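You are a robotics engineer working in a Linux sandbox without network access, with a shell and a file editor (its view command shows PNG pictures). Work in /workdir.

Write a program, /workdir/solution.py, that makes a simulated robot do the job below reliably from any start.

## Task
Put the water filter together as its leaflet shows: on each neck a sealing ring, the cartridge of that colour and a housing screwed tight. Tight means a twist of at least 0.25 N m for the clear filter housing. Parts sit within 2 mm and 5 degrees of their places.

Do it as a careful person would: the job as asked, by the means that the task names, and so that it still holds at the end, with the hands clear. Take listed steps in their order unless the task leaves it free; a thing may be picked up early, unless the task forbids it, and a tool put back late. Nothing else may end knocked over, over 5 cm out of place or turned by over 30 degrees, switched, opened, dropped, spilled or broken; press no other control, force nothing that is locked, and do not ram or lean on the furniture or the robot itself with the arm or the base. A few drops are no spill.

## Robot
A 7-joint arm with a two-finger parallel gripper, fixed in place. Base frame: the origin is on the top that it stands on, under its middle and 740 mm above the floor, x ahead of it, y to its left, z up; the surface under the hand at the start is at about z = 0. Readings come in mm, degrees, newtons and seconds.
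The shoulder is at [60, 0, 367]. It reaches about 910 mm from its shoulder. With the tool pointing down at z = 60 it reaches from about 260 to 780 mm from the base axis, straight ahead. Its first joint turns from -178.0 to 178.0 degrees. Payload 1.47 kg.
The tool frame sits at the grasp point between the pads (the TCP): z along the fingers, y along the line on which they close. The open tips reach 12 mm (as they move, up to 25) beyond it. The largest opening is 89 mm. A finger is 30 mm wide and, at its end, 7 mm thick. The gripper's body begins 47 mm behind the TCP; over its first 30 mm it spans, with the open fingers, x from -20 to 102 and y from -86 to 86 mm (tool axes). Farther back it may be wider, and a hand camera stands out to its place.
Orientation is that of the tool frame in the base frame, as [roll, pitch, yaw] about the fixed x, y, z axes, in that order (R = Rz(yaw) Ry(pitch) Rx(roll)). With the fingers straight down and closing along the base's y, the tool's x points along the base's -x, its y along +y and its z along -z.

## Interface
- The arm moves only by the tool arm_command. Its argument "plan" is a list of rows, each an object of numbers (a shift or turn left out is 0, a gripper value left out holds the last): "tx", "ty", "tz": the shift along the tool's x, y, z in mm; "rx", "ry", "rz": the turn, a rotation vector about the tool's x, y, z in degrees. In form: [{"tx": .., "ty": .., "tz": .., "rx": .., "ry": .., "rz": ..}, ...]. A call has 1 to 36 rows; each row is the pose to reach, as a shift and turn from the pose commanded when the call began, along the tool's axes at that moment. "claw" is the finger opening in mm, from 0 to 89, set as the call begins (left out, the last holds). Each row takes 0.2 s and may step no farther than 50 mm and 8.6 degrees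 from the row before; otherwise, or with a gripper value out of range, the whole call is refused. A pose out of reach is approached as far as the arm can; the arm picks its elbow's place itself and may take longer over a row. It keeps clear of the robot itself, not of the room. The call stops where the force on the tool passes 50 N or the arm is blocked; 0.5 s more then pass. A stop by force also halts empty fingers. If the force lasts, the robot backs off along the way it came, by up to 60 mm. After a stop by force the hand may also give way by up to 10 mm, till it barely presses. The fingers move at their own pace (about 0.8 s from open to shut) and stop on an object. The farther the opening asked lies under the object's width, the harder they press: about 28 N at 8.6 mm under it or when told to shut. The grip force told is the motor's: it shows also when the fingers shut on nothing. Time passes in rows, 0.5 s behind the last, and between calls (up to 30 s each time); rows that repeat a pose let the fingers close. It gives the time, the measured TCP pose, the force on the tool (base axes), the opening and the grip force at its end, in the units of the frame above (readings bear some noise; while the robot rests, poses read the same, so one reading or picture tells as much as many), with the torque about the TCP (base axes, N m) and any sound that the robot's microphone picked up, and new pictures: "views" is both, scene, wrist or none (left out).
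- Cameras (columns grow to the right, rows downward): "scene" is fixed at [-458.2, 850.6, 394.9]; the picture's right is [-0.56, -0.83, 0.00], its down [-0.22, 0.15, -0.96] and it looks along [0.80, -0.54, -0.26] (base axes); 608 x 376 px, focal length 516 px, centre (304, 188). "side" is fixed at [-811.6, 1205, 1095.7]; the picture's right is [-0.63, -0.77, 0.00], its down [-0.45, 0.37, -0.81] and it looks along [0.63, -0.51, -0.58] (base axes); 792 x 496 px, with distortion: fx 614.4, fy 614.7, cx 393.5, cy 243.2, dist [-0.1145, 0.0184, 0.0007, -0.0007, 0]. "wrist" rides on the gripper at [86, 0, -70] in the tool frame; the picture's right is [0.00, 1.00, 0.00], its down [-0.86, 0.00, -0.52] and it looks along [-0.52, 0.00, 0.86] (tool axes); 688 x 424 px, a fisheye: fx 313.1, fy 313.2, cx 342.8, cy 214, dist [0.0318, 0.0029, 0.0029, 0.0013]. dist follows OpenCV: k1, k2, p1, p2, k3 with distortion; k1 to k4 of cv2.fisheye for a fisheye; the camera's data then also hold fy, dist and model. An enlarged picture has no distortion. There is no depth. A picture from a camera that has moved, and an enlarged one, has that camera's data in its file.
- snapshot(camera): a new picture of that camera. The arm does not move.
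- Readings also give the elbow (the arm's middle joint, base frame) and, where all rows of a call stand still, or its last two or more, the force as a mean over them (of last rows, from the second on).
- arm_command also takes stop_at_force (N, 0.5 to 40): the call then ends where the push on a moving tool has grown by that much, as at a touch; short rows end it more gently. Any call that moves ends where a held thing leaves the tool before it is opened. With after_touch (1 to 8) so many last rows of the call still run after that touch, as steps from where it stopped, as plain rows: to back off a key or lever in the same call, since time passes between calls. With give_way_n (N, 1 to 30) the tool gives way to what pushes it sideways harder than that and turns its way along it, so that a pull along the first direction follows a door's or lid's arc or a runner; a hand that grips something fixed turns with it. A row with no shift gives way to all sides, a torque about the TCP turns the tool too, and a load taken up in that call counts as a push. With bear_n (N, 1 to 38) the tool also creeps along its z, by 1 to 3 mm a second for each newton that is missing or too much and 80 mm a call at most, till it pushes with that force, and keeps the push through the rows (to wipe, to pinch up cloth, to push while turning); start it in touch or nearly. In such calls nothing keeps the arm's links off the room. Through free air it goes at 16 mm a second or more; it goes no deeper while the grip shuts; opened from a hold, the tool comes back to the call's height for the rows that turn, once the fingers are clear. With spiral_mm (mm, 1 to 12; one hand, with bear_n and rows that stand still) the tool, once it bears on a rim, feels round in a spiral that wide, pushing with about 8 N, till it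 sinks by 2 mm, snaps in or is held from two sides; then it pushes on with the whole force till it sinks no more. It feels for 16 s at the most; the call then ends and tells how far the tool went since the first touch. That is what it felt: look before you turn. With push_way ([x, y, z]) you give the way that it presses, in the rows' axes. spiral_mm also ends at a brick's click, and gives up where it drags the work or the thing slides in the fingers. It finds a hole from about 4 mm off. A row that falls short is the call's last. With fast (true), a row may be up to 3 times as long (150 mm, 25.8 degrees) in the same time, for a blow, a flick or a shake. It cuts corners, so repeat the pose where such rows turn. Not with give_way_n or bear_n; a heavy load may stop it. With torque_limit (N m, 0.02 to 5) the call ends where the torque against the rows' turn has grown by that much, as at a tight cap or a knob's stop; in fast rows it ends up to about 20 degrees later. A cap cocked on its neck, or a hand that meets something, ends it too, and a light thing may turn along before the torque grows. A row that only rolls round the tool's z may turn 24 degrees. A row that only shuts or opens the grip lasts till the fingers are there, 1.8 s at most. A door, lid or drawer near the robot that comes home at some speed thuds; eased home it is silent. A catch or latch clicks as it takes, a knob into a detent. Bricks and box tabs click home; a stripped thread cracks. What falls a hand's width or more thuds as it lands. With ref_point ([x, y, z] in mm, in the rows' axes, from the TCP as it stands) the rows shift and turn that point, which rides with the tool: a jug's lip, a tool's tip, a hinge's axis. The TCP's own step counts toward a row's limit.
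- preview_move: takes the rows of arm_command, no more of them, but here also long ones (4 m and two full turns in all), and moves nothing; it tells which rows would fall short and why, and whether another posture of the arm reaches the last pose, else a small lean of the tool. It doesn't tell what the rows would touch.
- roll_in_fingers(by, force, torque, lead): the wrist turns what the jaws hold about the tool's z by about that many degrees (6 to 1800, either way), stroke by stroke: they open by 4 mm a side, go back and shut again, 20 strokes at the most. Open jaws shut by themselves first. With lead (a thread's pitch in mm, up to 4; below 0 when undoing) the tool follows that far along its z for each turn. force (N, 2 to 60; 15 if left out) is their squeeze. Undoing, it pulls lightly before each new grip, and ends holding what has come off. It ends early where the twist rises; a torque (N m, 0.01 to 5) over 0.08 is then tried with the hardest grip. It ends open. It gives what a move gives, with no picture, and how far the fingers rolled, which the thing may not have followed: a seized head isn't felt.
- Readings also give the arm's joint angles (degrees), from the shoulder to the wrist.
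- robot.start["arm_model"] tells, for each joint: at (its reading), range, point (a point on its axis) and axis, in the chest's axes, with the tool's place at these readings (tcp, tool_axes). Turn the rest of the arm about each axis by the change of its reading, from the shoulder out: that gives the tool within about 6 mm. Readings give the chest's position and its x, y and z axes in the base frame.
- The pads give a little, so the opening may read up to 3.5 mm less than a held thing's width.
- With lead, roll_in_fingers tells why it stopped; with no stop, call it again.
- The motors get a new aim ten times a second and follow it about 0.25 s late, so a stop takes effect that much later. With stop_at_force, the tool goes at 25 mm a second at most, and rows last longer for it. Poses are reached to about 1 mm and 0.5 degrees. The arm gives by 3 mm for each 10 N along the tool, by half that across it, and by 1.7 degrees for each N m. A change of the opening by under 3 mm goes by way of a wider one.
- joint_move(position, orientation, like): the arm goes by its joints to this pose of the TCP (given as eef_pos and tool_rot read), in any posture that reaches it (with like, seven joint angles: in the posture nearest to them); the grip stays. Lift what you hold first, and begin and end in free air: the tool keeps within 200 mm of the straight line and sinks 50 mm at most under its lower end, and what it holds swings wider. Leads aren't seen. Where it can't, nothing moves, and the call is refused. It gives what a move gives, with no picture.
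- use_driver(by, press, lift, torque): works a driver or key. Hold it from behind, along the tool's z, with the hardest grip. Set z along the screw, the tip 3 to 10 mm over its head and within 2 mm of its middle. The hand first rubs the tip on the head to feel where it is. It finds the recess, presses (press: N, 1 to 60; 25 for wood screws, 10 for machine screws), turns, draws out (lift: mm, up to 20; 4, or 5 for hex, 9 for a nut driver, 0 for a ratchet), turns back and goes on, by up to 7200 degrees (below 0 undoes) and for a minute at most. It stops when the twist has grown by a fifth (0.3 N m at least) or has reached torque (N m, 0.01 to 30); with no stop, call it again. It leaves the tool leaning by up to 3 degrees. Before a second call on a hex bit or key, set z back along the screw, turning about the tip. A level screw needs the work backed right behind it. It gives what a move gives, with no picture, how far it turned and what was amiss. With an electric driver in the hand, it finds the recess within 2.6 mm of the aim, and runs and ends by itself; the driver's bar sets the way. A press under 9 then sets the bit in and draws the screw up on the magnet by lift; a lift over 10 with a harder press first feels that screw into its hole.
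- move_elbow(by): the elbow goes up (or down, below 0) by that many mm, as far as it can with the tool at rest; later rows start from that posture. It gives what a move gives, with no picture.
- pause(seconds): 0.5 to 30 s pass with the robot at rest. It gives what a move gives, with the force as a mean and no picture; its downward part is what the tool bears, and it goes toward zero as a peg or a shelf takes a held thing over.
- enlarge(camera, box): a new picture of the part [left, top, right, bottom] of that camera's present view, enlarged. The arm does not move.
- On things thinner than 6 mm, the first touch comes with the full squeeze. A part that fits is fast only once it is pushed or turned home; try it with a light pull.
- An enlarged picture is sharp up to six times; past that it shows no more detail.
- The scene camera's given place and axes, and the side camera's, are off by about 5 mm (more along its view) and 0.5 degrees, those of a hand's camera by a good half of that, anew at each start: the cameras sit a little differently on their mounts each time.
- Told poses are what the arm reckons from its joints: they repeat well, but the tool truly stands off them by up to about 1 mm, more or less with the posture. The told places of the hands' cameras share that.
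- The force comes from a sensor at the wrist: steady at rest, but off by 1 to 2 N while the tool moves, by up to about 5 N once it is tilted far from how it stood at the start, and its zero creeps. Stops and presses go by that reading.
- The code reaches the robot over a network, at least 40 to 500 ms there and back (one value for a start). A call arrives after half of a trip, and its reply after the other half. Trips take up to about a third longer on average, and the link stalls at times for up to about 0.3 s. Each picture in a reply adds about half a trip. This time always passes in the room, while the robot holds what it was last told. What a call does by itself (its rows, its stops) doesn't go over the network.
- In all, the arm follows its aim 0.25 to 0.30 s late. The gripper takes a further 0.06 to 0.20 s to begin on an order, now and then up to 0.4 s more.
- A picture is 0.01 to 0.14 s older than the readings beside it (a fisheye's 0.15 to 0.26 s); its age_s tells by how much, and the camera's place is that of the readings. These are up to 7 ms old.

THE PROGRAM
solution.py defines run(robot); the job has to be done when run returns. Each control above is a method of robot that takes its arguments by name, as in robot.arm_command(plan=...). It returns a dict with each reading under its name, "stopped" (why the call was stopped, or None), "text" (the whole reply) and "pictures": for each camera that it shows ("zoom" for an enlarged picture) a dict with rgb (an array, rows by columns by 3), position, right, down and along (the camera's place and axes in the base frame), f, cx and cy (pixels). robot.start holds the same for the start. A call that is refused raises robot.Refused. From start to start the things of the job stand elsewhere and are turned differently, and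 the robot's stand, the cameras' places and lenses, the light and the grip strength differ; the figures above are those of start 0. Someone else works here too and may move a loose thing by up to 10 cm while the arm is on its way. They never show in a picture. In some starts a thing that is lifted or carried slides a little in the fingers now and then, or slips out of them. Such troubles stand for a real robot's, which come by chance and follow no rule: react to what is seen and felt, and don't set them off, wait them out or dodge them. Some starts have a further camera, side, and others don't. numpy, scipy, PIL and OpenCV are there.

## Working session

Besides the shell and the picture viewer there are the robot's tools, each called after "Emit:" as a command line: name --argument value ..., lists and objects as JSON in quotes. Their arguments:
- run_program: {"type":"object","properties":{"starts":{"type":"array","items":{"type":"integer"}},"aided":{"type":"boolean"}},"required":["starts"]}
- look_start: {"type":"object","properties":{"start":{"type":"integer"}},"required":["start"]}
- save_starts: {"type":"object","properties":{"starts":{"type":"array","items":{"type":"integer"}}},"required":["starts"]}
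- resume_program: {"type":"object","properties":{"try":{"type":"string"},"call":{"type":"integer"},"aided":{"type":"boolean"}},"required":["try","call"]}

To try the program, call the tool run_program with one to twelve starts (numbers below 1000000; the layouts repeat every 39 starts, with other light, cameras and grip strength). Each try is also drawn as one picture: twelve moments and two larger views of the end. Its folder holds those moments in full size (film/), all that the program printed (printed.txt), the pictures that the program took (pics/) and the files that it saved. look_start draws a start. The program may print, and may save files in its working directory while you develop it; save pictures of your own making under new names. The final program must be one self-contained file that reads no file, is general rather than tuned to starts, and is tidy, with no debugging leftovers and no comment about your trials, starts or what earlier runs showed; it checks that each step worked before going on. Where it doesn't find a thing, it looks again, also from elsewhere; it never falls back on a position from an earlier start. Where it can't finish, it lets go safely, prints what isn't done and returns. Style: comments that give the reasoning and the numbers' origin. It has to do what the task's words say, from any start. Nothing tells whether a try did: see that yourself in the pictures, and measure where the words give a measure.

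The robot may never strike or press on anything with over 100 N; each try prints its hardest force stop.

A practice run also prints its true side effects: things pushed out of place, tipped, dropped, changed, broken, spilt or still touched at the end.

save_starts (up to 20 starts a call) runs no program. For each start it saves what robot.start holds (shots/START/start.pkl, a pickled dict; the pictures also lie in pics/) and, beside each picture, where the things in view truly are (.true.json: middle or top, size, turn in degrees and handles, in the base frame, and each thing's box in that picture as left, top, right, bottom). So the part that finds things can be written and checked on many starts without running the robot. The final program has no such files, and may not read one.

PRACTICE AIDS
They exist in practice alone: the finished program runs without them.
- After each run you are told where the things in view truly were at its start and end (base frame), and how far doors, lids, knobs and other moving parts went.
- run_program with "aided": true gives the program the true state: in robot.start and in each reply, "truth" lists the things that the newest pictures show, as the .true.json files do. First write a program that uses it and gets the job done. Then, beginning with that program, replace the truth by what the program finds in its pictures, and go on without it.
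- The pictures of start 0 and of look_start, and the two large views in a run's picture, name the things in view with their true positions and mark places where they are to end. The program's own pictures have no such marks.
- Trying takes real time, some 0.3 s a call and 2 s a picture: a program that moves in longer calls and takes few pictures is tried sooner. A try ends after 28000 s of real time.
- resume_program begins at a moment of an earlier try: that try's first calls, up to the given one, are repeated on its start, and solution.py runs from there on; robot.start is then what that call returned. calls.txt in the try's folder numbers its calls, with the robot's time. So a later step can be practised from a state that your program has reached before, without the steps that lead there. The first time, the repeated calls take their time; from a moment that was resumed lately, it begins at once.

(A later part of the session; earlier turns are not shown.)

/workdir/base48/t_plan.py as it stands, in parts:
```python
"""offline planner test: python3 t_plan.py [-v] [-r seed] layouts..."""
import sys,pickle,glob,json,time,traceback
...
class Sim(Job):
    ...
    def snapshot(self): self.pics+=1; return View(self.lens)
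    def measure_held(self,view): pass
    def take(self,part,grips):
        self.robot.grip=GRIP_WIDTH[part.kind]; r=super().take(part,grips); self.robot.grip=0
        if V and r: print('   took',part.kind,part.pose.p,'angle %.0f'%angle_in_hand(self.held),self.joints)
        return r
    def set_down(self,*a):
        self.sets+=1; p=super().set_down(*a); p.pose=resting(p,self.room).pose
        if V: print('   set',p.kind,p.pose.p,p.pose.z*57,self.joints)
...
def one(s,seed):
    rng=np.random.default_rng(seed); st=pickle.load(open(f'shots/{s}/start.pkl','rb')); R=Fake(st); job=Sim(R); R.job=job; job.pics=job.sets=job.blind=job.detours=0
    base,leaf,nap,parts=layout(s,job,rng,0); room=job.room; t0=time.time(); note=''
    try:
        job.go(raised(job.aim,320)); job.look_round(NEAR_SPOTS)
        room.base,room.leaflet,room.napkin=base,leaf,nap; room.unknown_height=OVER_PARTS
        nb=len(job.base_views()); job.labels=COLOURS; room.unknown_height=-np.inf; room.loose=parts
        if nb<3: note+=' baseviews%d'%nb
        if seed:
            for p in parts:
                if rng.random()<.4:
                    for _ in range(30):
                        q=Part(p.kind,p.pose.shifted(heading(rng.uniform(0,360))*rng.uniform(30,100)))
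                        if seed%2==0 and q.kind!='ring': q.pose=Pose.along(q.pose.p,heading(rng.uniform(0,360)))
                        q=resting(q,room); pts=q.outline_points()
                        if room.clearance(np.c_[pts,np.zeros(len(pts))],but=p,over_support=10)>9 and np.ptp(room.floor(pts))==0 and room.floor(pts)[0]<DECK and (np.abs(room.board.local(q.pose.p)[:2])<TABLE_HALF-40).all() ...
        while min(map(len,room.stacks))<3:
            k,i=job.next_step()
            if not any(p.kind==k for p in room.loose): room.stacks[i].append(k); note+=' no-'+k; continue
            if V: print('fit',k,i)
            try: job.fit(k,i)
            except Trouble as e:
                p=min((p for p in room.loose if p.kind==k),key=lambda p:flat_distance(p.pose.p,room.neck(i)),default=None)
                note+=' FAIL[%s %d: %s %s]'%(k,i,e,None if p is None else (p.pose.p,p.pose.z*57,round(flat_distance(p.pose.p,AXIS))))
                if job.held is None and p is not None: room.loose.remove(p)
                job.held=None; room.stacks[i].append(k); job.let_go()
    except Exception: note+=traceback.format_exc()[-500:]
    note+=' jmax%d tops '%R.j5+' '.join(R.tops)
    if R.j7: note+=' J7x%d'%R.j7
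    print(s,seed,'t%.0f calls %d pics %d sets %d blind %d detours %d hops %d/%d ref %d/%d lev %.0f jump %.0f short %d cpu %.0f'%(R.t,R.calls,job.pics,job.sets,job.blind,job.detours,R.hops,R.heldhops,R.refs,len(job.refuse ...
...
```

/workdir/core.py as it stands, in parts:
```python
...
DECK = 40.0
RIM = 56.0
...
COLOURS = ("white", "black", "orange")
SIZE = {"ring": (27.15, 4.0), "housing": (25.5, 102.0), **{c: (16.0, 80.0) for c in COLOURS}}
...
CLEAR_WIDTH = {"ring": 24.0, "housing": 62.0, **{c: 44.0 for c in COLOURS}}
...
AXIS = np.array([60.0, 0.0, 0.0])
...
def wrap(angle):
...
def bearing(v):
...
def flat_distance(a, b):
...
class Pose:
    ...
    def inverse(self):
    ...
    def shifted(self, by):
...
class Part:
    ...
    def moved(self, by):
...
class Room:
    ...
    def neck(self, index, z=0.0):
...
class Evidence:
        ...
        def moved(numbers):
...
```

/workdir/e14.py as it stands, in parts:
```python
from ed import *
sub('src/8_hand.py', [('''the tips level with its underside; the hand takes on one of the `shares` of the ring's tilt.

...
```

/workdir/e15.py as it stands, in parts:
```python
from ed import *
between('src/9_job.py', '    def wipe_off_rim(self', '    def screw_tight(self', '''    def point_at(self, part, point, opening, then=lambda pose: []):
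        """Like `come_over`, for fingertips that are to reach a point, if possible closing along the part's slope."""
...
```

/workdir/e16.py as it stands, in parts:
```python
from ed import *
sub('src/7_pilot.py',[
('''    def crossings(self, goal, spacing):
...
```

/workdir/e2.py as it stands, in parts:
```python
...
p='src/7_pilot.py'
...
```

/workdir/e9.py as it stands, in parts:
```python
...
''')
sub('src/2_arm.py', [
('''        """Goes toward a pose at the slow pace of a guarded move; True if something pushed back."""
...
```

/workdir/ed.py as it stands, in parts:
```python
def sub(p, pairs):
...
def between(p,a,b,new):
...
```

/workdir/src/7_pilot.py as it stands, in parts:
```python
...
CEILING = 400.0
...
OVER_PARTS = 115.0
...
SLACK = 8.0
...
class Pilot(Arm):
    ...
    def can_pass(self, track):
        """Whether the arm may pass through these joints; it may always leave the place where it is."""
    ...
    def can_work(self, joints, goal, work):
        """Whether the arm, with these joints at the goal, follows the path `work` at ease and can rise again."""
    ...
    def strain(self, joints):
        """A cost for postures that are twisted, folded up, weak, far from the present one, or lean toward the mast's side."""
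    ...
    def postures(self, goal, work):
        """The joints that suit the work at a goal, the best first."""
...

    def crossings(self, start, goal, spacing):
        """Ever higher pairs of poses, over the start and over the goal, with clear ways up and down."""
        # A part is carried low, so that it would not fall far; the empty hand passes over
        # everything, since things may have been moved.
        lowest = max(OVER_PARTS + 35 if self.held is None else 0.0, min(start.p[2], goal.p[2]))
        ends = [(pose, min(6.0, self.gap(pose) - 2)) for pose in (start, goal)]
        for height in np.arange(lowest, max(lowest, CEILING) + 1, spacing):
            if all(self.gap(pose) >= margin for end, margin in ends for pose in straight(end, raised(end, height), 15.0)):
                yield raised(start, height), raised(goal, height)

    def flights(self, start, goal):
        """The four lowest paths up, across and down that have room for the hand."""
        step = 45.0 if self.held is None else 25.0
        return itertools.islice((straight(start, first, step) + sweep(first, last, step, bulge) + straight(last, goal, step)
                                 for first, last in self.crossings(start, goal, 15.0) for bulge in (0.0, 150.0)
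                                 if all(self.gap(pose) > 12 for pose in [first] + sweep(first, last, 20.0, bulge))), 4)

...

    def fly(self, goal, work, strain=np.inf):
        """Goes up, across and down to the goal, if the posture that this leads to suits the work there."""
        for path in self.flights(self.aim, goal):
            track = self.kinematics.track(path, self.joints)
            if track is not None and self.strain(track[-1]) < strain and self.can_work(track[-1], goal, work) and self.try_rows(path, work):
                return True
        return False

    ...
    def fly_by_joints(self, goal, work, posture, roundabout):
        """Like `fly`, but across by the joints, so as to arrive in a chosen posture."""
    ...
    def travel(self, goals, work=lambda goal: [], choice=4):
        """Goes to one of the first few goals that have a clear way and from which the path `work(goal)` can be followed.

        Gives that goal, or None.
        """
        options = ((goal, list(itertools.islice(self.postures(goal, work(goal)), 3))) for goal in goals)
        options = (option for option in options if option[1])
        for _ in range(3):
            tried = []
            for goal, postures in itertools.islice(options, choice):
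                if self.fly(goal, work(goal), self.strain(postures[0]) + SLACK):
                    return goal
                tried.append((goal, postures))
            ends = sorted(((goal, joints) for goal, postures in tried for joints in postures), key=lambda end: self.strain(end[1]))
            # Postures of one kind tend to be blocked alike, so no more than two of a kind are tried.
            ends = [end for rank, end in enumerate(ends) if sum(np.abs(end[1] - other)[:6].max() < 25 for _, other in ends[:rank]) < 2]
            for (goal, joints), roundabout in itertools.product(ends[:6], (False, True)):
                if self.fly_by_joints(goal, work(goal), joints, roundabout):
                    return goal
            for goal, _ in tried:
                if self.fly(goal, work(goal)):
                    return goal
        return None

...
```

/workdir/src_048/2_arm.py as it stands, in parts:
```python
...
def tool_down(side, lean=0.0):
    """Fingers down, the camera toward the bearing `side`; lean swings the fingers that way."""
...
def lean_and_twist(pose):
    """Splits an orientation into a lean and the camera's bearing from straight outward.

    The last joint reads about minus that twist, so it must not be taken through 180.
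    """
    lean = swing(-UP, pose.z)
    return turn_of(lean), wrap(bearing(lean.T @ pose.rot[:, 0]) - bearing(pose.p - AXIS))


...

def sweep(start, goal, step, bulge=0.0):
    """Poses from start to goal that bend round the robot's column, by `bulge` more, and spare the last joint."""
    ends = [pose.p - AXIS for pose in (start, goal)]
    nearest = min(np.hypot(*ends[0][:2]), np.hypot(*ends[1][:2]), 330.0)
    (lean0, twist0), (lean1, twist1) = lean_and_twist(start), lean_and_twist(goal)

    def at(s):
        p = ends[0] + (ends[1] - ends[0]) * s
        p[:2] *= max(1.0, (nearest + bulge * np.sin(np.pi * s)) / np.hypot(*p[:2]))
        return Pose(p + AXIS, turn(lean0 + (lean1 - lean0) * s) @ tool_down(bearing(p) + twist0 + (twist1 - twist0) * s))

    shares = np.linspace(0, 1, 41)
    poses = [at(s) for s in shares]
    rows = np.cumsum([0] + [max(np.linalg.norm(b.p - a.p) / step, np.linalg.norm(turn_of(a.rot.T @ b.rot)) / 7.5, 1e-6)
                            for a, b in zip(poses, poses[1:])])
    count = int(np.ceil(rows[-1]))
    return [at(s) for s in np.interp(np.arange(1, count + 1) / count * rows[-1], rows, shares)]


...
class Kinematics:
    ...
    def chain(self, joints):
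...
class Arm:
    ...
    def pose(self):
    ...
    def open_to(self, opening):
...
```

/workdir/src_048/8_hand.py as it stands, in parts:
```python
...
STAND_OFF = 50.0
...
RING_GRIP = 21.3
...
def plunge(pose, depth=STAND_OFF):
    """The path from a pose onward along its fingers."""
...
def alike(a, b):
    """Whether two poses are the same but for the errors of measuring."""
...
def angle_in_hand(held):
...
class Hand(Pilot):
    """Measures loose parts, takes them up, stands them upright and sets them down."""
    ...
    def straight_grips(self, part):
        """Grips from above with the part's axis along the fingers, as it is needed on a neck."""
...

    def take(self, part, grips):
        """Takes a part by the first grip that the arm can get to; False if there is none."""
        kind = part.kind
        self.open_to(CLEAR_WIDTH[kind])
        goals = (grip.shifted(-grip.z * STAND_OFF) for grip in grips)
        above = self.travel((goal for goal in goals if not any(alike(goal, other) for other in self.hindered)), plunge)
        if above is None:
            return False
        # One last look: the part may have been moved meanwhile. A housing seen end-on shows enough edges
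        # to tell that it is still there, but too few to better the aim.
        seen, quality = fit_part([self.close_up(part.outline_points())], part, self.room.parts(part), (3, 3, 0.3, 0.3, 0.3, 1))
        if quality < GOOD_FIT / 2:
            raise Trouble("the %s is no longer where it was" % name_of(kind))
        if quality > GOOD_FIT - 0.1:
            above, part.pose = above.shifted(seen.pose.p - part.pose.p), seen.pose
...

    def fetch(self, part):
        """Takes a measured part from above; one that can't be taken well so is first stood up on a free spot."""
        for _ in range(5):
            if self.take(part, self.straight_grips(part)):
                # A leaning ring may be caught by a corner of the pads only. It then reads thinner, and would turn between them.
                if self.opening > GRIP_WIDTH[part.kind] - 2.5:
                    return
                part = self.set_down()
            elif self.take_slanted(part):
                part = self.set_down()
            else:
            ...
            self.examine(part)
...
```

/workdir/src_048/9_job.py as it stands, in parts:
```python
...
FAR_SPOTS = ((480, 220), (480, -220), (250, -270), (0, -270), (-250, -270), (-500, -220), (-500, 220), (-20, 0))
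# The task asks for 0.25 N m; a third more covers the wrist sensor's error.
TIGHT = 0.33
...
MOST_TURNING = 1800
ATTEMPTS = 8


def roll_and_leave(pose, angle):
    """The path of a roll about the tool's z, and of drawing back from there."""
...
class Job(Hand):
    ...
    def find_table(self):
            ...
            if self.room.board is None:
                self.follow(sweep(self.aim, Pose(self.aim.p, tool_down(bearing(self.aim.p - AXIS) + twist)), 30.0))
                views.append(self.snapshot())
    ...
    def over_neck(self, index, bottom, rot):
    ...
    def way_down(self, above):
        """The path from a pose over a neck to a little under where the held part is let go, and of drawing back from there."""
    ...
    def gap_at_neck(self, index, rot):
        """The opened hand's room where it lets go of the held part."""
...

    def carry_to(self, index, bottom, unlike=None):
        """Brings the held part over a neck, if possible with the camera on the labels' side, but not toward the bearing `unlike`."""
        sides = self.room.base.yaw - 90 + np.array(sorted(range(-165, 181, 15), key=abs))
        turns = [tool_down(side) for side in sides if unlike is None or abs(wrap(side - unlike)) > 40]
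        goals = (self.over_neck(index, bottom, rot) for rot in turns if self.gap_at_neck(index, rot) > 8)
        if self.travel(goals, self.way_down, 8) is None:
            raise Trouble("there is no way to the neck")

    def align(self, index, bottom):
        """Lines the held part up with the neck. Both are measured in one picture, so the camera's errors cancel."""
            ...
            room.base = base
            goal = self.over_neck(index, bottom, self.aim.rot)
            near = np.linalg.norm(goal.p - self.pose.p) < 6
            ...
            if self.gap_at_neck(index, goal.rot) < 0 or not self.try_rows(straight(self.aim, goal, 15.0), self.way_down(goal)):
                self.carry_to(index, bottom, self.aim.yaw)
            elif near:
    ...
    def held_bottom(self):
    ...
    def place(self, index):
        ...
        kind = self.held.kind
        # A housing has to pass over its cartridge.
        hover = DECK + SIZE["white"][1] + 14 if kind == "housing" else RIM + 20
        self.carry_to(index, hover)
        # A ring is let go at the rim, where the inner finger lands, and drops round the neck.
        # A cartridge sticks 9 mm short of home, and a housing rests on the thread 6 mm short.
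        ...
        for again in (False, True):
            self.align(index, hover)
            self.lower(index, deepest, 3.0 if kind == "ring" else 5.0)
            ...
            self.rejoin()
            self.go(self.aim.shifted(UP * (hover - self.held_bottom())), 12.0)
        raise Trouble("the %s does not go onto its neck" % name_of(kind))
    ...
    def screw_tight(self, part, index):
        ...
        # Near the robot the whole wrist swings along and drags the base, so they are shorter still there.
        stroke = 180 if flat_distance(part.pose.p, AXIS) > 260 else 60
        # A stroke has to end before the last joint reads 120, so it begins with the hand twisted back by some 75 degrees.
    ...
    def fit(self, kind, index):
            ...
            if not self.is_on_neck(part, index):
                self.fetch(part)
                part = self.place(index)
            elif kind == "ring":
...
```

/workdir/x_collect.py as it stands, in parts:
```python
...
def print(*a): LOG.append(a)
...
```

```bash
cd /workdir; export OMP_NUM_THREADS=1 OPENBLAS_NUM_THREADS=1
cat > e17.py <<'EOF'
from ed import *
sub('src/2_arm.py',[
('''def sweep(start, goal, step, bulge=0.0):
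    """Poses from start to goal that bend round the robot's column, by `bulge` more, and spare the last joint."""''',
'''def sweep(start, goal, step, roll, bulge=0.0):
    """Poses from start to goal that bend round the robot's column, by `bulge` more.

    The last joint, which reads `roll` at the start, turns against the hand's twist and is not taken through 180.
    """'''),
('''    (lean0, twist0), (lean1, twist1) = lean_and_twist(start), lean_and_twist(goal)
''','''    (lean0, twist0), (lean1, twist1) = lean_and_twist(start), lean_and_twist(goal)
    twisting = roll + wrap(twist1 - twist0 - roll)
'''),
('twist0 + (twist1 - twist0) * s','twist0 + twisting * s'),
('''    """Splits an orientation into a lean and the camera's bearing from straight outward.

    The last joint reads about minus that twist, so it must not be taken through 180.
    """''','''    """Splits an orientation into a lean and the camera's bearing from straight outward."""'''),
])
sub('src/7_pilot.py',[
('''    def flights(self, start, goal):
        """The four lowest paths up, across and down that have room for the hand."""''','''    def flights(self, start, goal, joints):
        """The four lowest paths up, across and down that have room for the hand, beginning with these joints."""'''),
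('sweep(first, last, step, bulge)','sweep(first, last, step, joints[6], bulge)'),
('sweep(first, last, 20.0, bulge)','sweep(first, last, 20.0, joints[6], bulge)'),
('def fly(self, goal, work, strain=np.inf):','def fly(self, goal, work, suits=lambda joints: True):'),
('self.flights(self.aim, goal):','self.flights(self.aim, goal, self.joints):'),
('self.strain(track[-1]) < strain and','suits(track[-1]) and'),
('''self.fly(goal, work(goal), self.strain(postures[0]) + SLACK):
                    return goal
                tried.append((goal, postures))
''','''self.fly(goal, work(goal), lambda joints: self.strain(joints) < self.strain(postures[0]) + SLACK):
                    return goal
                tried.append((goal, postures))
            # The joints swing a part up high, so it had better arrive in a more strained posture.
            for goal, _ in tried if self.held is not None else ():
                if self.fly(goal, work(goal)):
                    return goal
'''),
])
sub('src/8_hand.py',[
('''    def take(self, part, grips):
        """Takes a part by the first grip that the arm can get to; False if there is none."""
        kind = part.kind
        self.open_to(CLEAR_WIDTH[kind])
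        goals = (grip.shifted(-grip.z * STAND_OFF) for grip in grips)
        above = self.travel((goal for goal in goals if not any(alike(goal, other) for other in self.hindered)), plunge)
''','''    def ready_postures(self, part, grips, onward):
        """Poses over grips, with joints from which rows alone carry the part on; those with the lowest way first.

        `onward()` gives poses and joints in which the held part may arrive. The ways are traced backward from there.
        """
        found, arrivals = [], {}
        self.room.loose.remove(part)
        for rank, grip in enumerate(grips):
            if sum(cost < OVER_PARTS + 50 for cost, _, _ in found) >= 3:
                break
            self.held = part.moved(grip.inverse())
            # A ring may stand out to either side of the fingers.
            side = round(self.held.pose.p[1] / RING_GRIP)
            arrivals[side] = arrivals.get(side) or onward()
            for goal, joints in arrivals[side]:
                path, back = next(self.flights(goal, grip, joints), None), plunge(grip, -STAND_OFF)
                track = path and self.kinematics.track(path + back, joints)
                if self.can_pass(track) and self.can_work(track[-1], back[-1], plunge(back[-1])):
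                    found.append((max(pose.p[2] for pose in path) + 3 * rank + 2 * self.strain(track[-1]), back[-1], track[-1]))
        self.held = None
        self.room.loose.append(part)
        return [(above, joints) for _, above, joints in sorted(found, key=lambda item: item[0])]

    def come_ready(self, part, grips, onward):
        """Goes over a grip in a posture that will do for the part's whole way, so that it stays low. Gives that pose, or None."""
        for above, posture in self.ready_postures(part, grips, onward)[:4]:
            work = plunge(above)
            if (self.fly(above, work, lambda joints: np.abs(joints - posture).max() < 20)
                    or any(self.fly_by_joints(above, work, posture, roundabout) for roundabout in (False, True))):
                return above
        return None

    def take(self, part, grips, onward=None):
        """Takes a part by the first grip that the arm can get to; False if there is none."""
        kind = part.kind
        self.open_to(CLEAR_WIDTH[kind])
        grips = (grip for grip in grips if not any(alike(grip.shifted(-grip.z * STAND_OFF), other) for other in self.hindered))
        first = list(itertools.islice(grips, 12 if onward else 0))
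        above = self.come_ready(part, first, onward) or self.travel(
            (grip.shifted(-grip.z * STAND_OFF) for grip in itertools.chain(first, grips)), plunge)
'''),
('def fetch(self, part):','def fetch(self, part, onward):'),
('''        for _ in range(5):
            if self.take(part, self.straight_grips(part)):''','''        for _ in range(5):
            if self.take(part, self.straight_grips(part), onward):'''),
])
sub('src/9_job.py',[
('tool_down(bearing(self.aim.p - AXIS) + twist)), 30.0))','tool_down(bearing(self.aim.p - AXIS) + twist)), 30.0, self.joints[6]))'),
('''    def carry_to(self, index, bottom, unlike=None):
        """Brings the held part over a neck, if possible with the camera on the labels' side, but not toward the bearing `unlike`."""
''','''    def neck_goals(self, index, unlike=None):
        """Poses that hold the part over a neck: first with the camera on the labels' side, never toward the bearing `unlike`."""
'''),
('''        goals = (self.over_neck(index, bottom, rot) for rot in turns if self.gap_at_neck(index, rot) > 8)
        if self.travel(goals, self.way_down, 8) is None:
''','''        return (self.over_neck(index, HOVER[self.held.kind], rot) for rot in turns if self.gap_at_neck(index, rot) > 8)

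    def neck_postures(self, index):
        """The first few poses and joints in which the held part may arrive over a neck."""
        ends = ((goal, joints) for goal in self.neck_goals(index) for joints in itertools.islice(self.postures(goal, self.way_down(goal)), 2))
        return list(itertools.islice(ends, 8))

    def carry_to(self, index, unlike=None):
        if self.travel(self.neck_goals(index, unlike), self.way_down, 8) is None:
'''),
('def align(self, index, bottom):','def align(self, index):'),
('goal = self.over_neck(index, bottom, self.aim.rot)','goal = self.over_neck(index, HOVER[self.held.kind], self.aim.rot)'),
('self.carry_to(index, bottom, self.aim.yaw)','self.carry_to(index, self.aim.yaw)'),
('''        # A housing has to pass over its cartridge.
        hover = DECK + SIZE["white"][1] + 14 if kind == "housing" else RIM + 20
        self.carry_to(index, hover)
''','''        self.carry_to(index)
'''),
('self.align(index, hover)','self.align(index)'),
('UP * (hover - self.held_bottom())','UP * (HOVER[kind] - self.held_bottom())'),
('ATTEMPTS = 8\n','''ATTEMPTS = 8
# The height of a part's lower end while it is lined up with its neck; a housing has to pass over its cartridge.
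HOVER = {"ring": RIM + 20, "housing": DECK + SIZE["white"][1] + 14, **{c: RIM + 20 for c in COLOURS}}
'''),
('''                self.fetch(part)
''','''                self.fetch(part, (lambda: self.neck_postures(index)) if flat_distance(room.neck(index), AXIS) < NEAR_ROBOT else None)
'''),
('stroke = 180 if flat_distance(part.pose.p, AXIS) > 260 else 60','stroke = 60 if flat_distance(part.pose.p, AXIS) < NEAR_ROBOT else 180'),
('# The task asks for 0.25','''# Nearer to the first axis than this, the arm works with its wrist swung round.
NEAR_ROBOT = 260.0
# The task asks for 0.25'''),
])
sub('t_plan.py',[('def take(self,part,grips):','def take(self,part,grips,onward=None):'),('r=super().take(part,grips);','t=time.time(); h=self.robot.hops; r=super().take(part,grips,onward);'),
("'angle %.0f'%angle_in_hand(self.held),self.joints)","'angle %.0f'%angle_in_hand(self.held),self.joints,'hops',self.robot.hops-h,'%.1fs'%(time.time()-t))"),
("    def measure_held(self,view): pass\n","""    def measure_held(self,view): pass
    def follow(self,poses):
        if self.held is not None: self.robot.rowtop=max(self.robot.rowtop,max(p.p[2] for p in poses))
        super().follow(poses)
    def release(self):
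        self.robot.rowtops.append(self.held.kind[0]+'%d'%self.robot.rowtop); self.robot.rowtop=0; return super().release()
"""),("s.j5=0\n","s.j5=0; s.rowtop=0; s.rowtops=[]\n"),("+' '.join(R.tops)","+' '.join(R.tops)+' rows '+' '.join(R.rowtops)")])
EOF
python3 e17.py && ./build.sh && timeout 170 python3 t_plan.py -v 12 | cut -c1-200; cut -c1-260 base48/out.txt
```

```text
24 0 t953 calls 287 pics 51 sets 1 blind 0 detours 13 hops 47/23 ref 1/0 lev 23 jump 11 short 0 cpu 52  jmax164 tops 244/30 244/33 379/56 335/51 451/62 519/67
36 0 t966 calls 305 pics 51 sets 1 blind 0 detours 18 hops 61/31 ref 7/0 lev 24 jump 13 short 0 cpu 66  jmax154 tops 364/44 284/33 291/42 325/57 353/52 461/62 232/55 431/59 J7x18
1 0 t947 calls 297 pics 51 sets 1 blind 0 detours 17 hops 60/27 ref 5/0 lev 29 jump 12 short 0 cpu 61  jmax152 tops 247/33 284/37 384/56 365/60 510/68 232/45 621/78 J7x18
7 0 t1087 calls 345 pics 51 sets 1 blind 0 detours 21 hops 80/41 ref 5/0 lev 30 jump 12 short 0 cpu 95  jmax161 tops 471/64 284/29 286/30 373/55 484/65 606/77 446/63 467/62 302/45 424/58
18 0 t979 calls 306 pics 51 sets 1 blind 0 detours 17 hops 61/25 ref 11/1 lev 31 jump 12 short 0 cpu 65  jmax158 tops 364/46 244/28 124/20 375/54 386/55 381/36 437/60
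```

```bash
cd /workdir; export OMP_NUM_THREADS=1 OPENBLAS_NUM_THREADS=1; pkill -f t_plan.py; (timeout 60 python3 -u t_plan.py -v 24 > p2.txt 2>&1 &); timeout 60 python3 -u t_plan.py -v 12 > p1.txt 2>&1; cut -c1-200 p1.txt p2.txt; cut -c1-260 base48/out.txt | tail -n +6
```

```text
     travel face [ 119. -287.  315.] hops 2 [-23. -59. -45. 151. -40.  76.  23.] 0.7s
     travel face [-142. -414.  315.] hops 3 [-113.   -4.   -3.  125.   -0.   54.    0.] 0.4s
fit ring 0
     travel face [313.  17. 144.] hops 2 [ -5. -10.   3. 162.  14.  42.  24.] 0.7s
   took ring [293.  32.  22.] angle 0 [-42.  49.  65. 154.  89. -43. -32.] hops 4 2.9s
fit ring 1
     travel face [359. -28. 147.] hops 4 [ -6. -10.   1. 163.   0.  27.  76.] 0.9s
   took ring [360. -35.  22.] angle 0 [-56.  61.  67. 139.  94. -54. -60.] hops 3 2.1s
fit ring 2
     travel face [422. -97. 147.] hops 4 [-15.   3.  -0. 149.   0.  29.  31.] 0.9s
   took ring [ 427. -102.   22.] angle 0 [ 30.  66. -65. 124. -99. -57. 138.] hops 5 3.7s
     travel carry_to [ 137. -194.  101.] hops 0 [  -8.   21.  -75.  158. -127.  -26.  -42.] 3.2s
fit white 0
     travel face [ 165. -343.  177.] hops 4 [-71.  -5.  -2. 151.  -0.  34. -76.] 0.8s
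   took white [ 172. -343.   52.] angle 0 [  53.  -70. -104.  128.   98.  -66.  -66.] hops 3 2.0s
fit black 1
     travel face [ -31. -377.  177.] hops 4 [-100.   -0.   -4.  145.   -0.   35.   76.] 1.3s
     travel face [ -30. -310.  315.] hops 2 [-104.  -33.   -2.  150.   -1.   58.    1.] 0.4s
     travel face [313.  -4. 174.] hops 4 [  6. -16.  -1. 160. -11.  49. 155.] 0.8s
fit ring 0
   took ring [399. 139.  22.] angle 0 [ 46.  23. -18. 149.  40.  11.  20.] hops 0 0.3s
fit ring 1
   took ring [466.  71.  22.] angle 0 [-39.  70.  67. 118.  99. -60. -62.] hops 3 1.8s
fit ring 2
     travel face [527.   0. 147.] hops 4 [ -0.  17.   0. 129.  -0.  34. -30.] 0.8s
   took ring [533.   4.  22.] angle 0 [-32.  75.  62.  87. 108. -64. -87.] hops 3 1.6s
fit white 0
     travel face [  23. -432.  136.] hops 4 [-100.   21.   -1.  124.   20.   51.   35.] 1.4s
     travel take None hops 0 [-96.   5.  10. 151. -57.  19. -77.] 0.0s
   took white [  54. -415.   16.] angle 65 [-98.  39.   1. 116.  16.  48.  18.] hops 0 0.6s
   set white [  77. -523.   40.] [ 0.  0. 57.] [-161.   88.   44.  146.  -24.  -61.  -73.]
   took white [  77. -523.   40.] angle 0 [-71.  36. -17. 115.  20.  31.  31.] hops 0 0.1s
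fit black 1
   took black [ 325. -137.   52.] angle 0 [  92.  -63. -103.  143.   97.  -61.  -57.] hops 3 1.3s
fit orange 2
     travel face [ 255. -279.  177.] hops 4 [-54.  -8.  -1. 154.  -0.  34.  76.] 0.8s
   took orange [ 250. -285.   52.] angle 0 [  66.  -73. -102.  133.   95.  -70. -153.] hops 3 2.3s
fit housing 0
     travel face [326. 194. 176.] hops 4 [ 35. -10.   1. 157.   0.  34. -46.] 1.0s
   took housing [327. 201.  51.] angle 0 [ 26.   9.  10. 156.  -7.  14.  50.] hops 0 0.1s
fit housing 1
   took housing [428. 209.  63.] angle 0 [ 38.  18.  -7. 139.   6.  24. -49.] hops 0 26.7s
```

```bash
cd /workdir; export OMP_NUM_THREADS=1 OPENBLAS_NUM_THREADS=1
cat > e18.py <<'EOF'
from ed import *
sub('src/7_pilot.py',[
('def crossings(self, start, goal, spacing):','def crossings(self, start, goal, spacing, ceiling=CEILING):'),
('max(lowest, CEILING) + 1','max(lowest, ceiling) + 1'),
('def flights(self, start, goal, joints):','def flights(self, start, goal, joints, ceiling=CEILING):'),
('self.crossings(start, goal, 15.0) for','self.crossings(start, goal, 15.0, ceiling) for'),
])
between('src/8_hand.py','    def ready_postures','    def come_ready','''    def ready_postures(self, part, grips, onward):
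        """Poses over grips, with joints from which rows alone carry the part on; those with the lowest way first.

        `onward()` gives poses and joints in which the held part may arrive. The ways are traced backward from there.
        """
        found, arrivals = [], {}
        self.room.loose.remove(part)
        for rank, grip in enumerate(grips):
            self.held = part.moved(grip.inverse())
            # A ring may stand out to either side of the fingers.
            side = round(self.held.pose.p[1] / RING_GRIP)
            if side not in arrivals:
                arrivals[side] = onward()
            for goal, joints in arrivals[side] if len(found) < 4 else ():
                path, back = next(self.flights(goal, grip, joints, goal.p[2] + OVER_PARTS), None), plunge(grip, -STAND_OFF)
                track = path and self.kinematics.track(path + back, joints)
                if track and self.can_work(track[-1], back[-1], plunge(back[-1])) and self.can_pass(track):
                    found.append((max(pose.p[2] for pose in path) + 3 * rank + 2 * self.strain(track[-1]), back[-1], track[-1]))
        self.held = None
        self.room.loose.append(part)
        return [(above, joints) for _, above, joints in sorted(found, key=lambda item: item[0])]

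''')
EOF
python3 e18.py && ./build.sh; cat > t_prof.py <<'EOF'
import sys,cProfile,pstats
from t_plan import *
import t_plan
rp=Hand.ready_postures
def w(self,part,grips,onward):
    t=time.time(); st={'nopath':0,'notrack':0,'n':0}; fl=self.flights; tr=self.kinematics.track
    def f(*a):
        st['n']+=1; r=list(itertools.islice(fl(*a),1)); st['nopath']+=not r; return iter(r)
    def k(p,j):
        r=tr(p,j)
        if len(p)>14 and sys._getframe(1).f_code.co_name=='ready_postures': st['notrack']+=r is None; st['last']=None if r is None else r[-1]
        return r
    self.flights=f; self.kinematics.track=k
    r=rp(self,part,grips,onward); del self.flights; del self.kinematics.track
    if grips: print('      ready',part.kind,part.pose.p,len(grips),len(r),st,'%.1fs'%(time.time()-t),flush=True)
    return r
Hand.ready_postures=w
for s in sys.argv[1:]: one(int(s),0)
EOF
(timeout 100 python3 -u t_prof.py 24 > p2.txt 2>&1 &); timeout 100 python3 -u t_prof.py 12 > p1.txt 2>&1; cut -c1-250 p1.txt p2.txt
```

```text
      ready ring [293.  32.  22.] 12 5 {'nopath': 2, 'notrack': 0, 'n': 8, 'last': array([-54.,  54.,  81., 154., 100., -54., -41.])} 1.9s
      ready ring [360. -35.  22.] 12 7 {'nopath': 0, 'notrack': 0, 'n': 8, 'last': array([-64.,  67.,  79., 140.,  98., -66., -63.])} 1.9s
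      ready ring [ 427. -102.   22.] 12 4 {'nopath': 4, 'notrack': 0, 'n': 8, 'last': array([  35.,   66.,  -75.,  125., -102.,  -65.,  141.])} 1.9s
      ready white [ 172. -343.   52.] 12 6 {'nopath': 2, 'notrack': 0, 'n': 8, 'last': array([ 50., -73., -95., 128., 101., -76., -67.])} 1.4s
      ready black [ -38. -377.   52.] 12 6 {'nopath': 14, 'notrack': 22, 'n': 56, 'last': None} 23.3s
      ready orange [ 105. -462.   52.] 12 1 {'nopath': 24, 'notrack': 9, 'n': 96, 'last': array([  59.,  -59., -118.,   96.,  122.,  -63.,   88.])} 19.4s
      ready housing [390.  61.  63.] 12 6 {'nopath': 12, 'notrack': 0, 'n': 48, 'last': array([129., -83., -87., 135.,  97., -87., -17.])} 11.8s
      ready ring [466.  71.  22.] 12 8 {'nopath': 0, 'notrack': 0, 'n': 8, 'last': array([-43.,  71.,  76., 119., 101., -69., -63.])} 1.6s
      ready ring [533.   4.  22.] 12 5 {'nopath': 0, 'notrack': 2, 'n': 8, 'last': None} 1.5s
      ready black [ 325. -137.   52.] 12 8 {'nopath': 0, 'notrack': 0, 'n': 8, 'last': array([ 87., -68., -92., 143., 102., -71., -60.])} 1.2s
      ready orange [ 250. -285.   52.] 12 6 {'nopath': 2, 'notrack': 0, 'n': 8, 'last': array([  63.,  -77.,  -92.,  133.,   98.,  -80., -154.])} 1.6s
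      ready housing [428. 209.  63.] 12 0 {'nopath': 0, 'notrack': 41, 'n': 96, 'last': array([ 163.,  -58., -108.,  109.,  117.,  -65.,   96.])} 26.0s
      ready housing [684.  31.  51.] 12 0 {'nopath': 24, 'notrack': 72, 'n': 96, 'last': None} 31.5s
```

```bash
cd /workdir; export OMP_NUM_THREADS=1 OPENBLAS_NUM_THREADS=1
cat > e19.py <<'EOF'
from ed import *
sub('src/8_hand.py',[
('''        found, arrivals = [], {}
        self.room.loose.remove(part)
        for rank, grip in enumerate(grips):
''','''        found, arrivals = [], {}
        # Grips that are rolled by less than 50 degrees against each other fare alike.
        picked = []
        for grip in grips:
            if all(abs(wrap(grip.yaw - other.yaw)) > 50 or flat_distance(grip.p, other.p) > RING_GRIP for other in picked):
                picked.append(grip)
        self.room.loose.remove(part)
        for rank, grip in enumerate(picked[:4]):
'''),
('+ 3 * rank +','+ 10 * rank +'),
('itertools.islice(grips, 12 if onward else 0)','itertools.islice(grips, 24 if onward else 0)'),
])
EOF
python3 e19.py && ./build.sh; mkdir -p tA; cp core.py t_plan.py tA/; ln -sfn ../shots tA/shots; (cd tA; nohup python3 -u t_plan.py 12 36 1 7 18 21 24 2 6 13 > out.txt 2>&1 &)
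sed -n 1,250p src/6_measure.py | sed -n '95,215p'; ls runs/049_start219 runs/049_start219/pics | head -20; ls runs/049_start219/pics | wc -l; cat t_mount.py | head -20
```

```text
    `spread` tells how far each number may be off 0. Each picture may also shift by some
    0.4 mm, as the arm's reckoning does. Gives the numbers and the share of the outline that fits.
    """
    count, spread = len(spread), np.r_[spread, np.full(3 * len(views), 0.4)]

    def pose_in(x, index):
        numbers = x * spread
        return place(numbers[:count], views[index]).shifted(numbers[count + 3 * index:][:3])

    def misses(x):
        return np.concatenate([((views[index].pixels(pose_in(x, index)(points)) - edges) * normals).sum(1)
                               for index, (points, edges, normals) in enumerate(marks)])

    x = np.zeros(len(spread))
    for reach in reaches:
        marks, weights = [], []
        for index, view in enumerate(views):
            pose = pose_in(x, index)
            points, tangents = outline(pose.local(view.pose.p))
            pixels = view.pixels(pose(points))
            seen = view.shows(pixels, 8) & (view.sample(view.free, pixels) > 0.9) & ~hidden(view.pose.p, pose(points), blockers)
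            points, tangents = points[seen], tangents[seen]
            edges, normals, strength = find_edges(view, pose(points), tangents @ pose.rot.T, reach)
            marks.append((points, edges, normals / view.scale(pose(points))[:, None]))
            weights.append(ramp(strength, 0.006, 0.02))
        weights = np.concatenate(weights or [[]])
        if len(weights) < 15:
            return x[:count] * spread[:count], 0.0
        # Misses beyond a quarter of the reach belong to other edges and count ever less.
        soft = reach / 4
        x = least_squares(lambda x: np.r_[weights * soft / 0.5 * np.arctan(misses(x) / soft), x], x, max_nfev=12).x
    return x[:count] * spread[:count], float((weights * (np.abs(misses(x)) < 0.6)).mean())


def nudge(numbers):
    """Three shifts and a rotation vector as a pose."""
    return Pose(numbers[:3], turn(numbers[3:6]))


def fit_part(views, part, blockers, spread, axes=np.eye(3), reaches=(6.0, 4.0, 2.0, 1.0)):
    """The part with its pose from close-ups, and how well it fits; `spread` limits shifts and turns along `axes`."""
    def place(numbers, _=None):
        axis = turn(axes @ numbers[3:]) @ part.pose.z
        return Pose(part.pose.p + axes @ numbers[:3], swing(part.pose.z, axis) @ part.pose.rot)

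    numbers, quality = fit_edges(views, lambda eye: part_outline(part.kind, eye), place, spread, blockers, reaches)
    return Part(part.kind, place(numbers)), quality


def resting(part, room):
    """The part standing or lying on the floor under it, whichever is nearer to its pose."""
    middle, axis = part.pose.p, part.pose.z
    floor = room.floor(middle)[0]
    if abs(axis[2]) > 0.7:
        return Part(part.kind, Pose.along(np.r_[middle[:2], floor + part.length / 2], UP * np.sign(axis[2])))
    return Part(part.kind, Pose.along(np.r_[middle[:2], floor + part.radius], axis * (1, 1, 0)))


def measure_part(views, part, blockers, room):
    """Fits a roughly known part from several starts, since edges side by side can be mistaken for each other."""
    free, level = (6, 6, 6, 8, 8, 8), (6, 6, 0.7, 1, 1, 8)

    def starts():
        yield resting(part, room), level
        yield part, free
        seed = part.pose((0, 0, -43.0 if part.kind == "housing" else 0.0))
        by_colour = Part(part.kind, search_part(Evidence(views, part.kind, blur=4.0), room, part.kind, seed)[0])
        yield resting(by_colour, room), level
        yield by_colour, free
        for shift in circle(4) * 4:
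            yield Part(part.kind, best[0].pose.shifted(shift)), free

    best = part, 0.0
    for start, spread in starts():
        found, _ = fit_part(views, start, blockers, spread)
        best = max(best, fit_part(views, found, blockers, free, reaches=(2.0, 1.0, 1.0)), key=lambda fit: fit[1])
        if best[1] > 0.85:
            break
    return best


def best_of_starts(fit, base):
    """Edges are only found within some 5 mm, so a fit of the base is begun from other places round about too, if need be."""
    fits = []
    for shift in np.vstack([np.zeros(3), circle(6) * 7]):
        fits.append(fit(base.shifted(shift)))
        if fits[-1][-1] > 0.85:
            break
    return max(fits, key=lambda found: found[-1])


def fit_base(views, base, blockers=()):
    """The base's pose and how well it fits."""
    def fit(start):
        def place(numbers, _=None):
            return start @ nudge(np.r_[numbers[:3], 0, 0, numbers[3]])

        numbers, quality = fit_edges(views, base_outline, place, (4, 4, 0.05, 2), blockers, (6.0, 4.0, 2.0, 1.0))
        return place(numbers), quality

    return best_of_starts(fit, base)


def fit_mount(views, base):
    """The error of the camera's mount, the base's pose and the fit's quality, from pictures with the hand turned different ways."""
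    def mount(numbers):
        return Pose(CAMERA) @ nudge(numbers) @ Pose(-CAMERA)

    def fit(start):
        def moved(numbers):
            return start @ nudge(np.r_[numbers[6:9], 0, 0, numbers[9]])

        def place(numbers, view):
            return view.tool @ mount(numbers).inverse() @ view.tool.inverse() @ moved(numbers)

        numbers, quality = fit_edges(views, base_outline, place, [3.0] * 3 + [0.4] * 3 + [5, 5, 0.5, 2], (), (7.0, 5.0, 3.0, 2.0, 1.0))
        return mount(numbers), moved(numbers), quality

    return best_of_starts(fit, base)

runs/049_start219:
calls.txt
film
film.png
pics
printed.txt
solution.py

runs/049_start219/pics:
000_scene.json
000_scene.png
000_side.json
000_side.png
000_wrist.json
000_wrist.png
005_wrist.json
005_wrist.png
008_wrist.json
008_wrist.png
012_wrist.json
352
from core import *
import core, json, pickle, time
from PIL import Image
np.set_printoptions(suppress=True,precision=1,linewidth=200)
st=pickle.load(open('shots/7/start.pkl','rb')); cam=Pose.read(st).inverse()@View(st['pictures']['wrist']).told
def view(run,n,w=88.8):
    j=json.load(open(f'runs/{run}/pics/{n:03d}_zoom.json')); j['rgb']=np.array(Image.open(f'runs/{run}/pics/{n:03d}_zoom.png').convert('RGB'))
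    v=View(j); return View(j,v.told@cam.inverse(),w)
if __name__=='__main__':
  for ns,b in (((40,49,53),(217.3,-95.1,-134.2)),((94,98,101),(218.2,-95.2,-133.7)),((176,179,183),(216.7,-94.6,-133))):
    vs=[view('038_start124',n) for n in ns]; t=time.time()
    m,base,q=fit_mount(vs,Pose.flat(*b)); print(vs[0].tool.p, m.p, turn_of(m.rot), m(CAMERA)-CAMERA, base.p, base.yaw, q, time.time()-t)
```

```bash
cd /workdir; ls runs/049_start219/pics | grep -E 'png' | tr '\n' ' ' | sed 's/.png//g' | cut -c1-1300; echo; grep -n -i -E 'truth|true|seal' runs/049_start219/printed.txt | head; cat mz.py; ls runs/049_start207/pics | grep -E 'png' | tr '\n' ' ' | sed 's/.png//g' | cut -c1-900
```

```text
000_scene 000_side 000_wrist 005_wrist 008_wrist 012_wrist 015_wrist 019_wrist 022_wrist 026_wrist 034_wrist 045_zoom 049_zoom 053_zoom 057_zoom 060_zoom 065_zoom 074_zoom 082_zoom 086_zoom 089_zoom 093_zoom 128_wrist 131_wrist 134_wrist 138_wrist 141_wrist 144_wrist 148_wrist 155_wrist 166_zoom 169_zoom 173_zoom 177_wrist 180_wrist 183_wrist 186_wrist 190_wrist 201_wrist 204_wrist 207_wrist 216_zoom 220_zoom 224_zoom 236_wrist 240_wrist 243_wrist 246_wrist 249_wrist 259_wrist 262_wrist 265_wrist 269_wrist 272_wrist 275_wrist 278_wrist 286_wrist 290_wrist 293_wrist 296_wrist 299_zoom 303_zoom 306_zoom 309_zoom 313_zoom 318_wrist 321_wrist 329_wrist 332_wrist 335_wrist 338_wrist 341_wrist 344_wrist 347_wrist 356_wrist 359_wrist 370_wrist 373_wrist 376_wrist 379_wrist 382_wrist 385_zoom 389_zoom 392_zoom 401_zoom 404_zoom 407_zoom 410_zoom 416_wrist 419_wrist 422_wrist 425_wrist 428_wrist 431_wrist 434_wrist 437_wrist 441_wrist 449_wrist 452_wrist 462_wrist 466_wrist 469_wrist 472_wrist 475_wrist 478_zoom 481_zoom 484_zoom 488_zoom 491_zoom 495_zoom 503_wrist 506_wrist 509_wrist 513_wrist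 516_wrist 527_wrist 530_wrist 533_wrist 536_wrist 539_wrist 542_wrist 546_wrist 554_wrist 557_wrist 560_wrist 563_wrist 566_zoom 569_zoom 572_zoom 576_zoom 579_zoom 583_zoom 594_wrist 597_wrist 60

import sys
from mont import *
ims=[]; run=sys.argv[1]; cols=int(sys.argv[2]); size=1280//cols
import os
for n in map(int,sys.argv[3:]):
    f=[f for f in (f'runs/{run}/pics/{n:03d}_zoom.png',f'runs/{run}/pics/{n:03d}_wrist.png') if os.path.exists(f)][0]
    im=cv2.imread(f); s=size/max(im.shape[:2]); im=cv2.resize(im,None,fx=s,fy=s,interpolation=cv2.INTER_AREA); cv2.putText(im,str(n),(5,20),0,.7,(0,255,255),2); ims.append(im)
cv2.imwrite('m.png',montage(ims,cols))
000_scene 000_side 000_wrist 005_wrist 008_wrist 012_wrist 015_wrist 019_wrist 022_wrist 033_wrist 037_wrist 041_zoom 045_zoom 049_zoom 059_zoom 063_zoom 076_zoom 096_zoom 104_zoom 108_zoom 118_zoom 122_zoom 138_zoom 146_zoom 149_zoom 161_zoom 174_zoom 183_zoom 186_zoom 191_zoom 207_zoom 222_wrist 225_wrist 228_wrist 232_wrist 235_wrist 238_wrist 241_wrist 249_wrist 252_zoom 256_zoom 259_zoom 262_wrist 266_wrist 269_wrist 272_wrist 283_wrist 286_wrist 289_wrist 293_wrist 296_zoom 299_zoom 303_zoom 306_zoom 311_wrist 320_wrist 323_wrist 326_wrist 337_wrist 340_wrist 343_wrist 346_wrist 349_wrist 352_wrist 355_wrist 358_wrist 362_wrist 365_wrist 372_wrist 375_wrist 379_zoom 382_zoom 385_zoom 388_zoom 392_zoom 399_wrist 402_wrist 405_wrist 408_wrist 419_wrist 422_wrist 425_wrist 428_wrist 431_wrist 434_wrist 438_wrist 441_wrist 449_wrist 452_wrist 455_wrist 458_wrist 462_zoom 465_zoom 468_z
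```

```bash
cd /workdir; python3 mz.py 049_start219 3 131 220 224 299 303 306 >/dev/null; cp m.png m1.png; python3 mz.py 049_start207 3 228 252 256 379 382 388 >/dev/null; cat tA/out.txt | cut -c1-330
```

```text
(no output)
```

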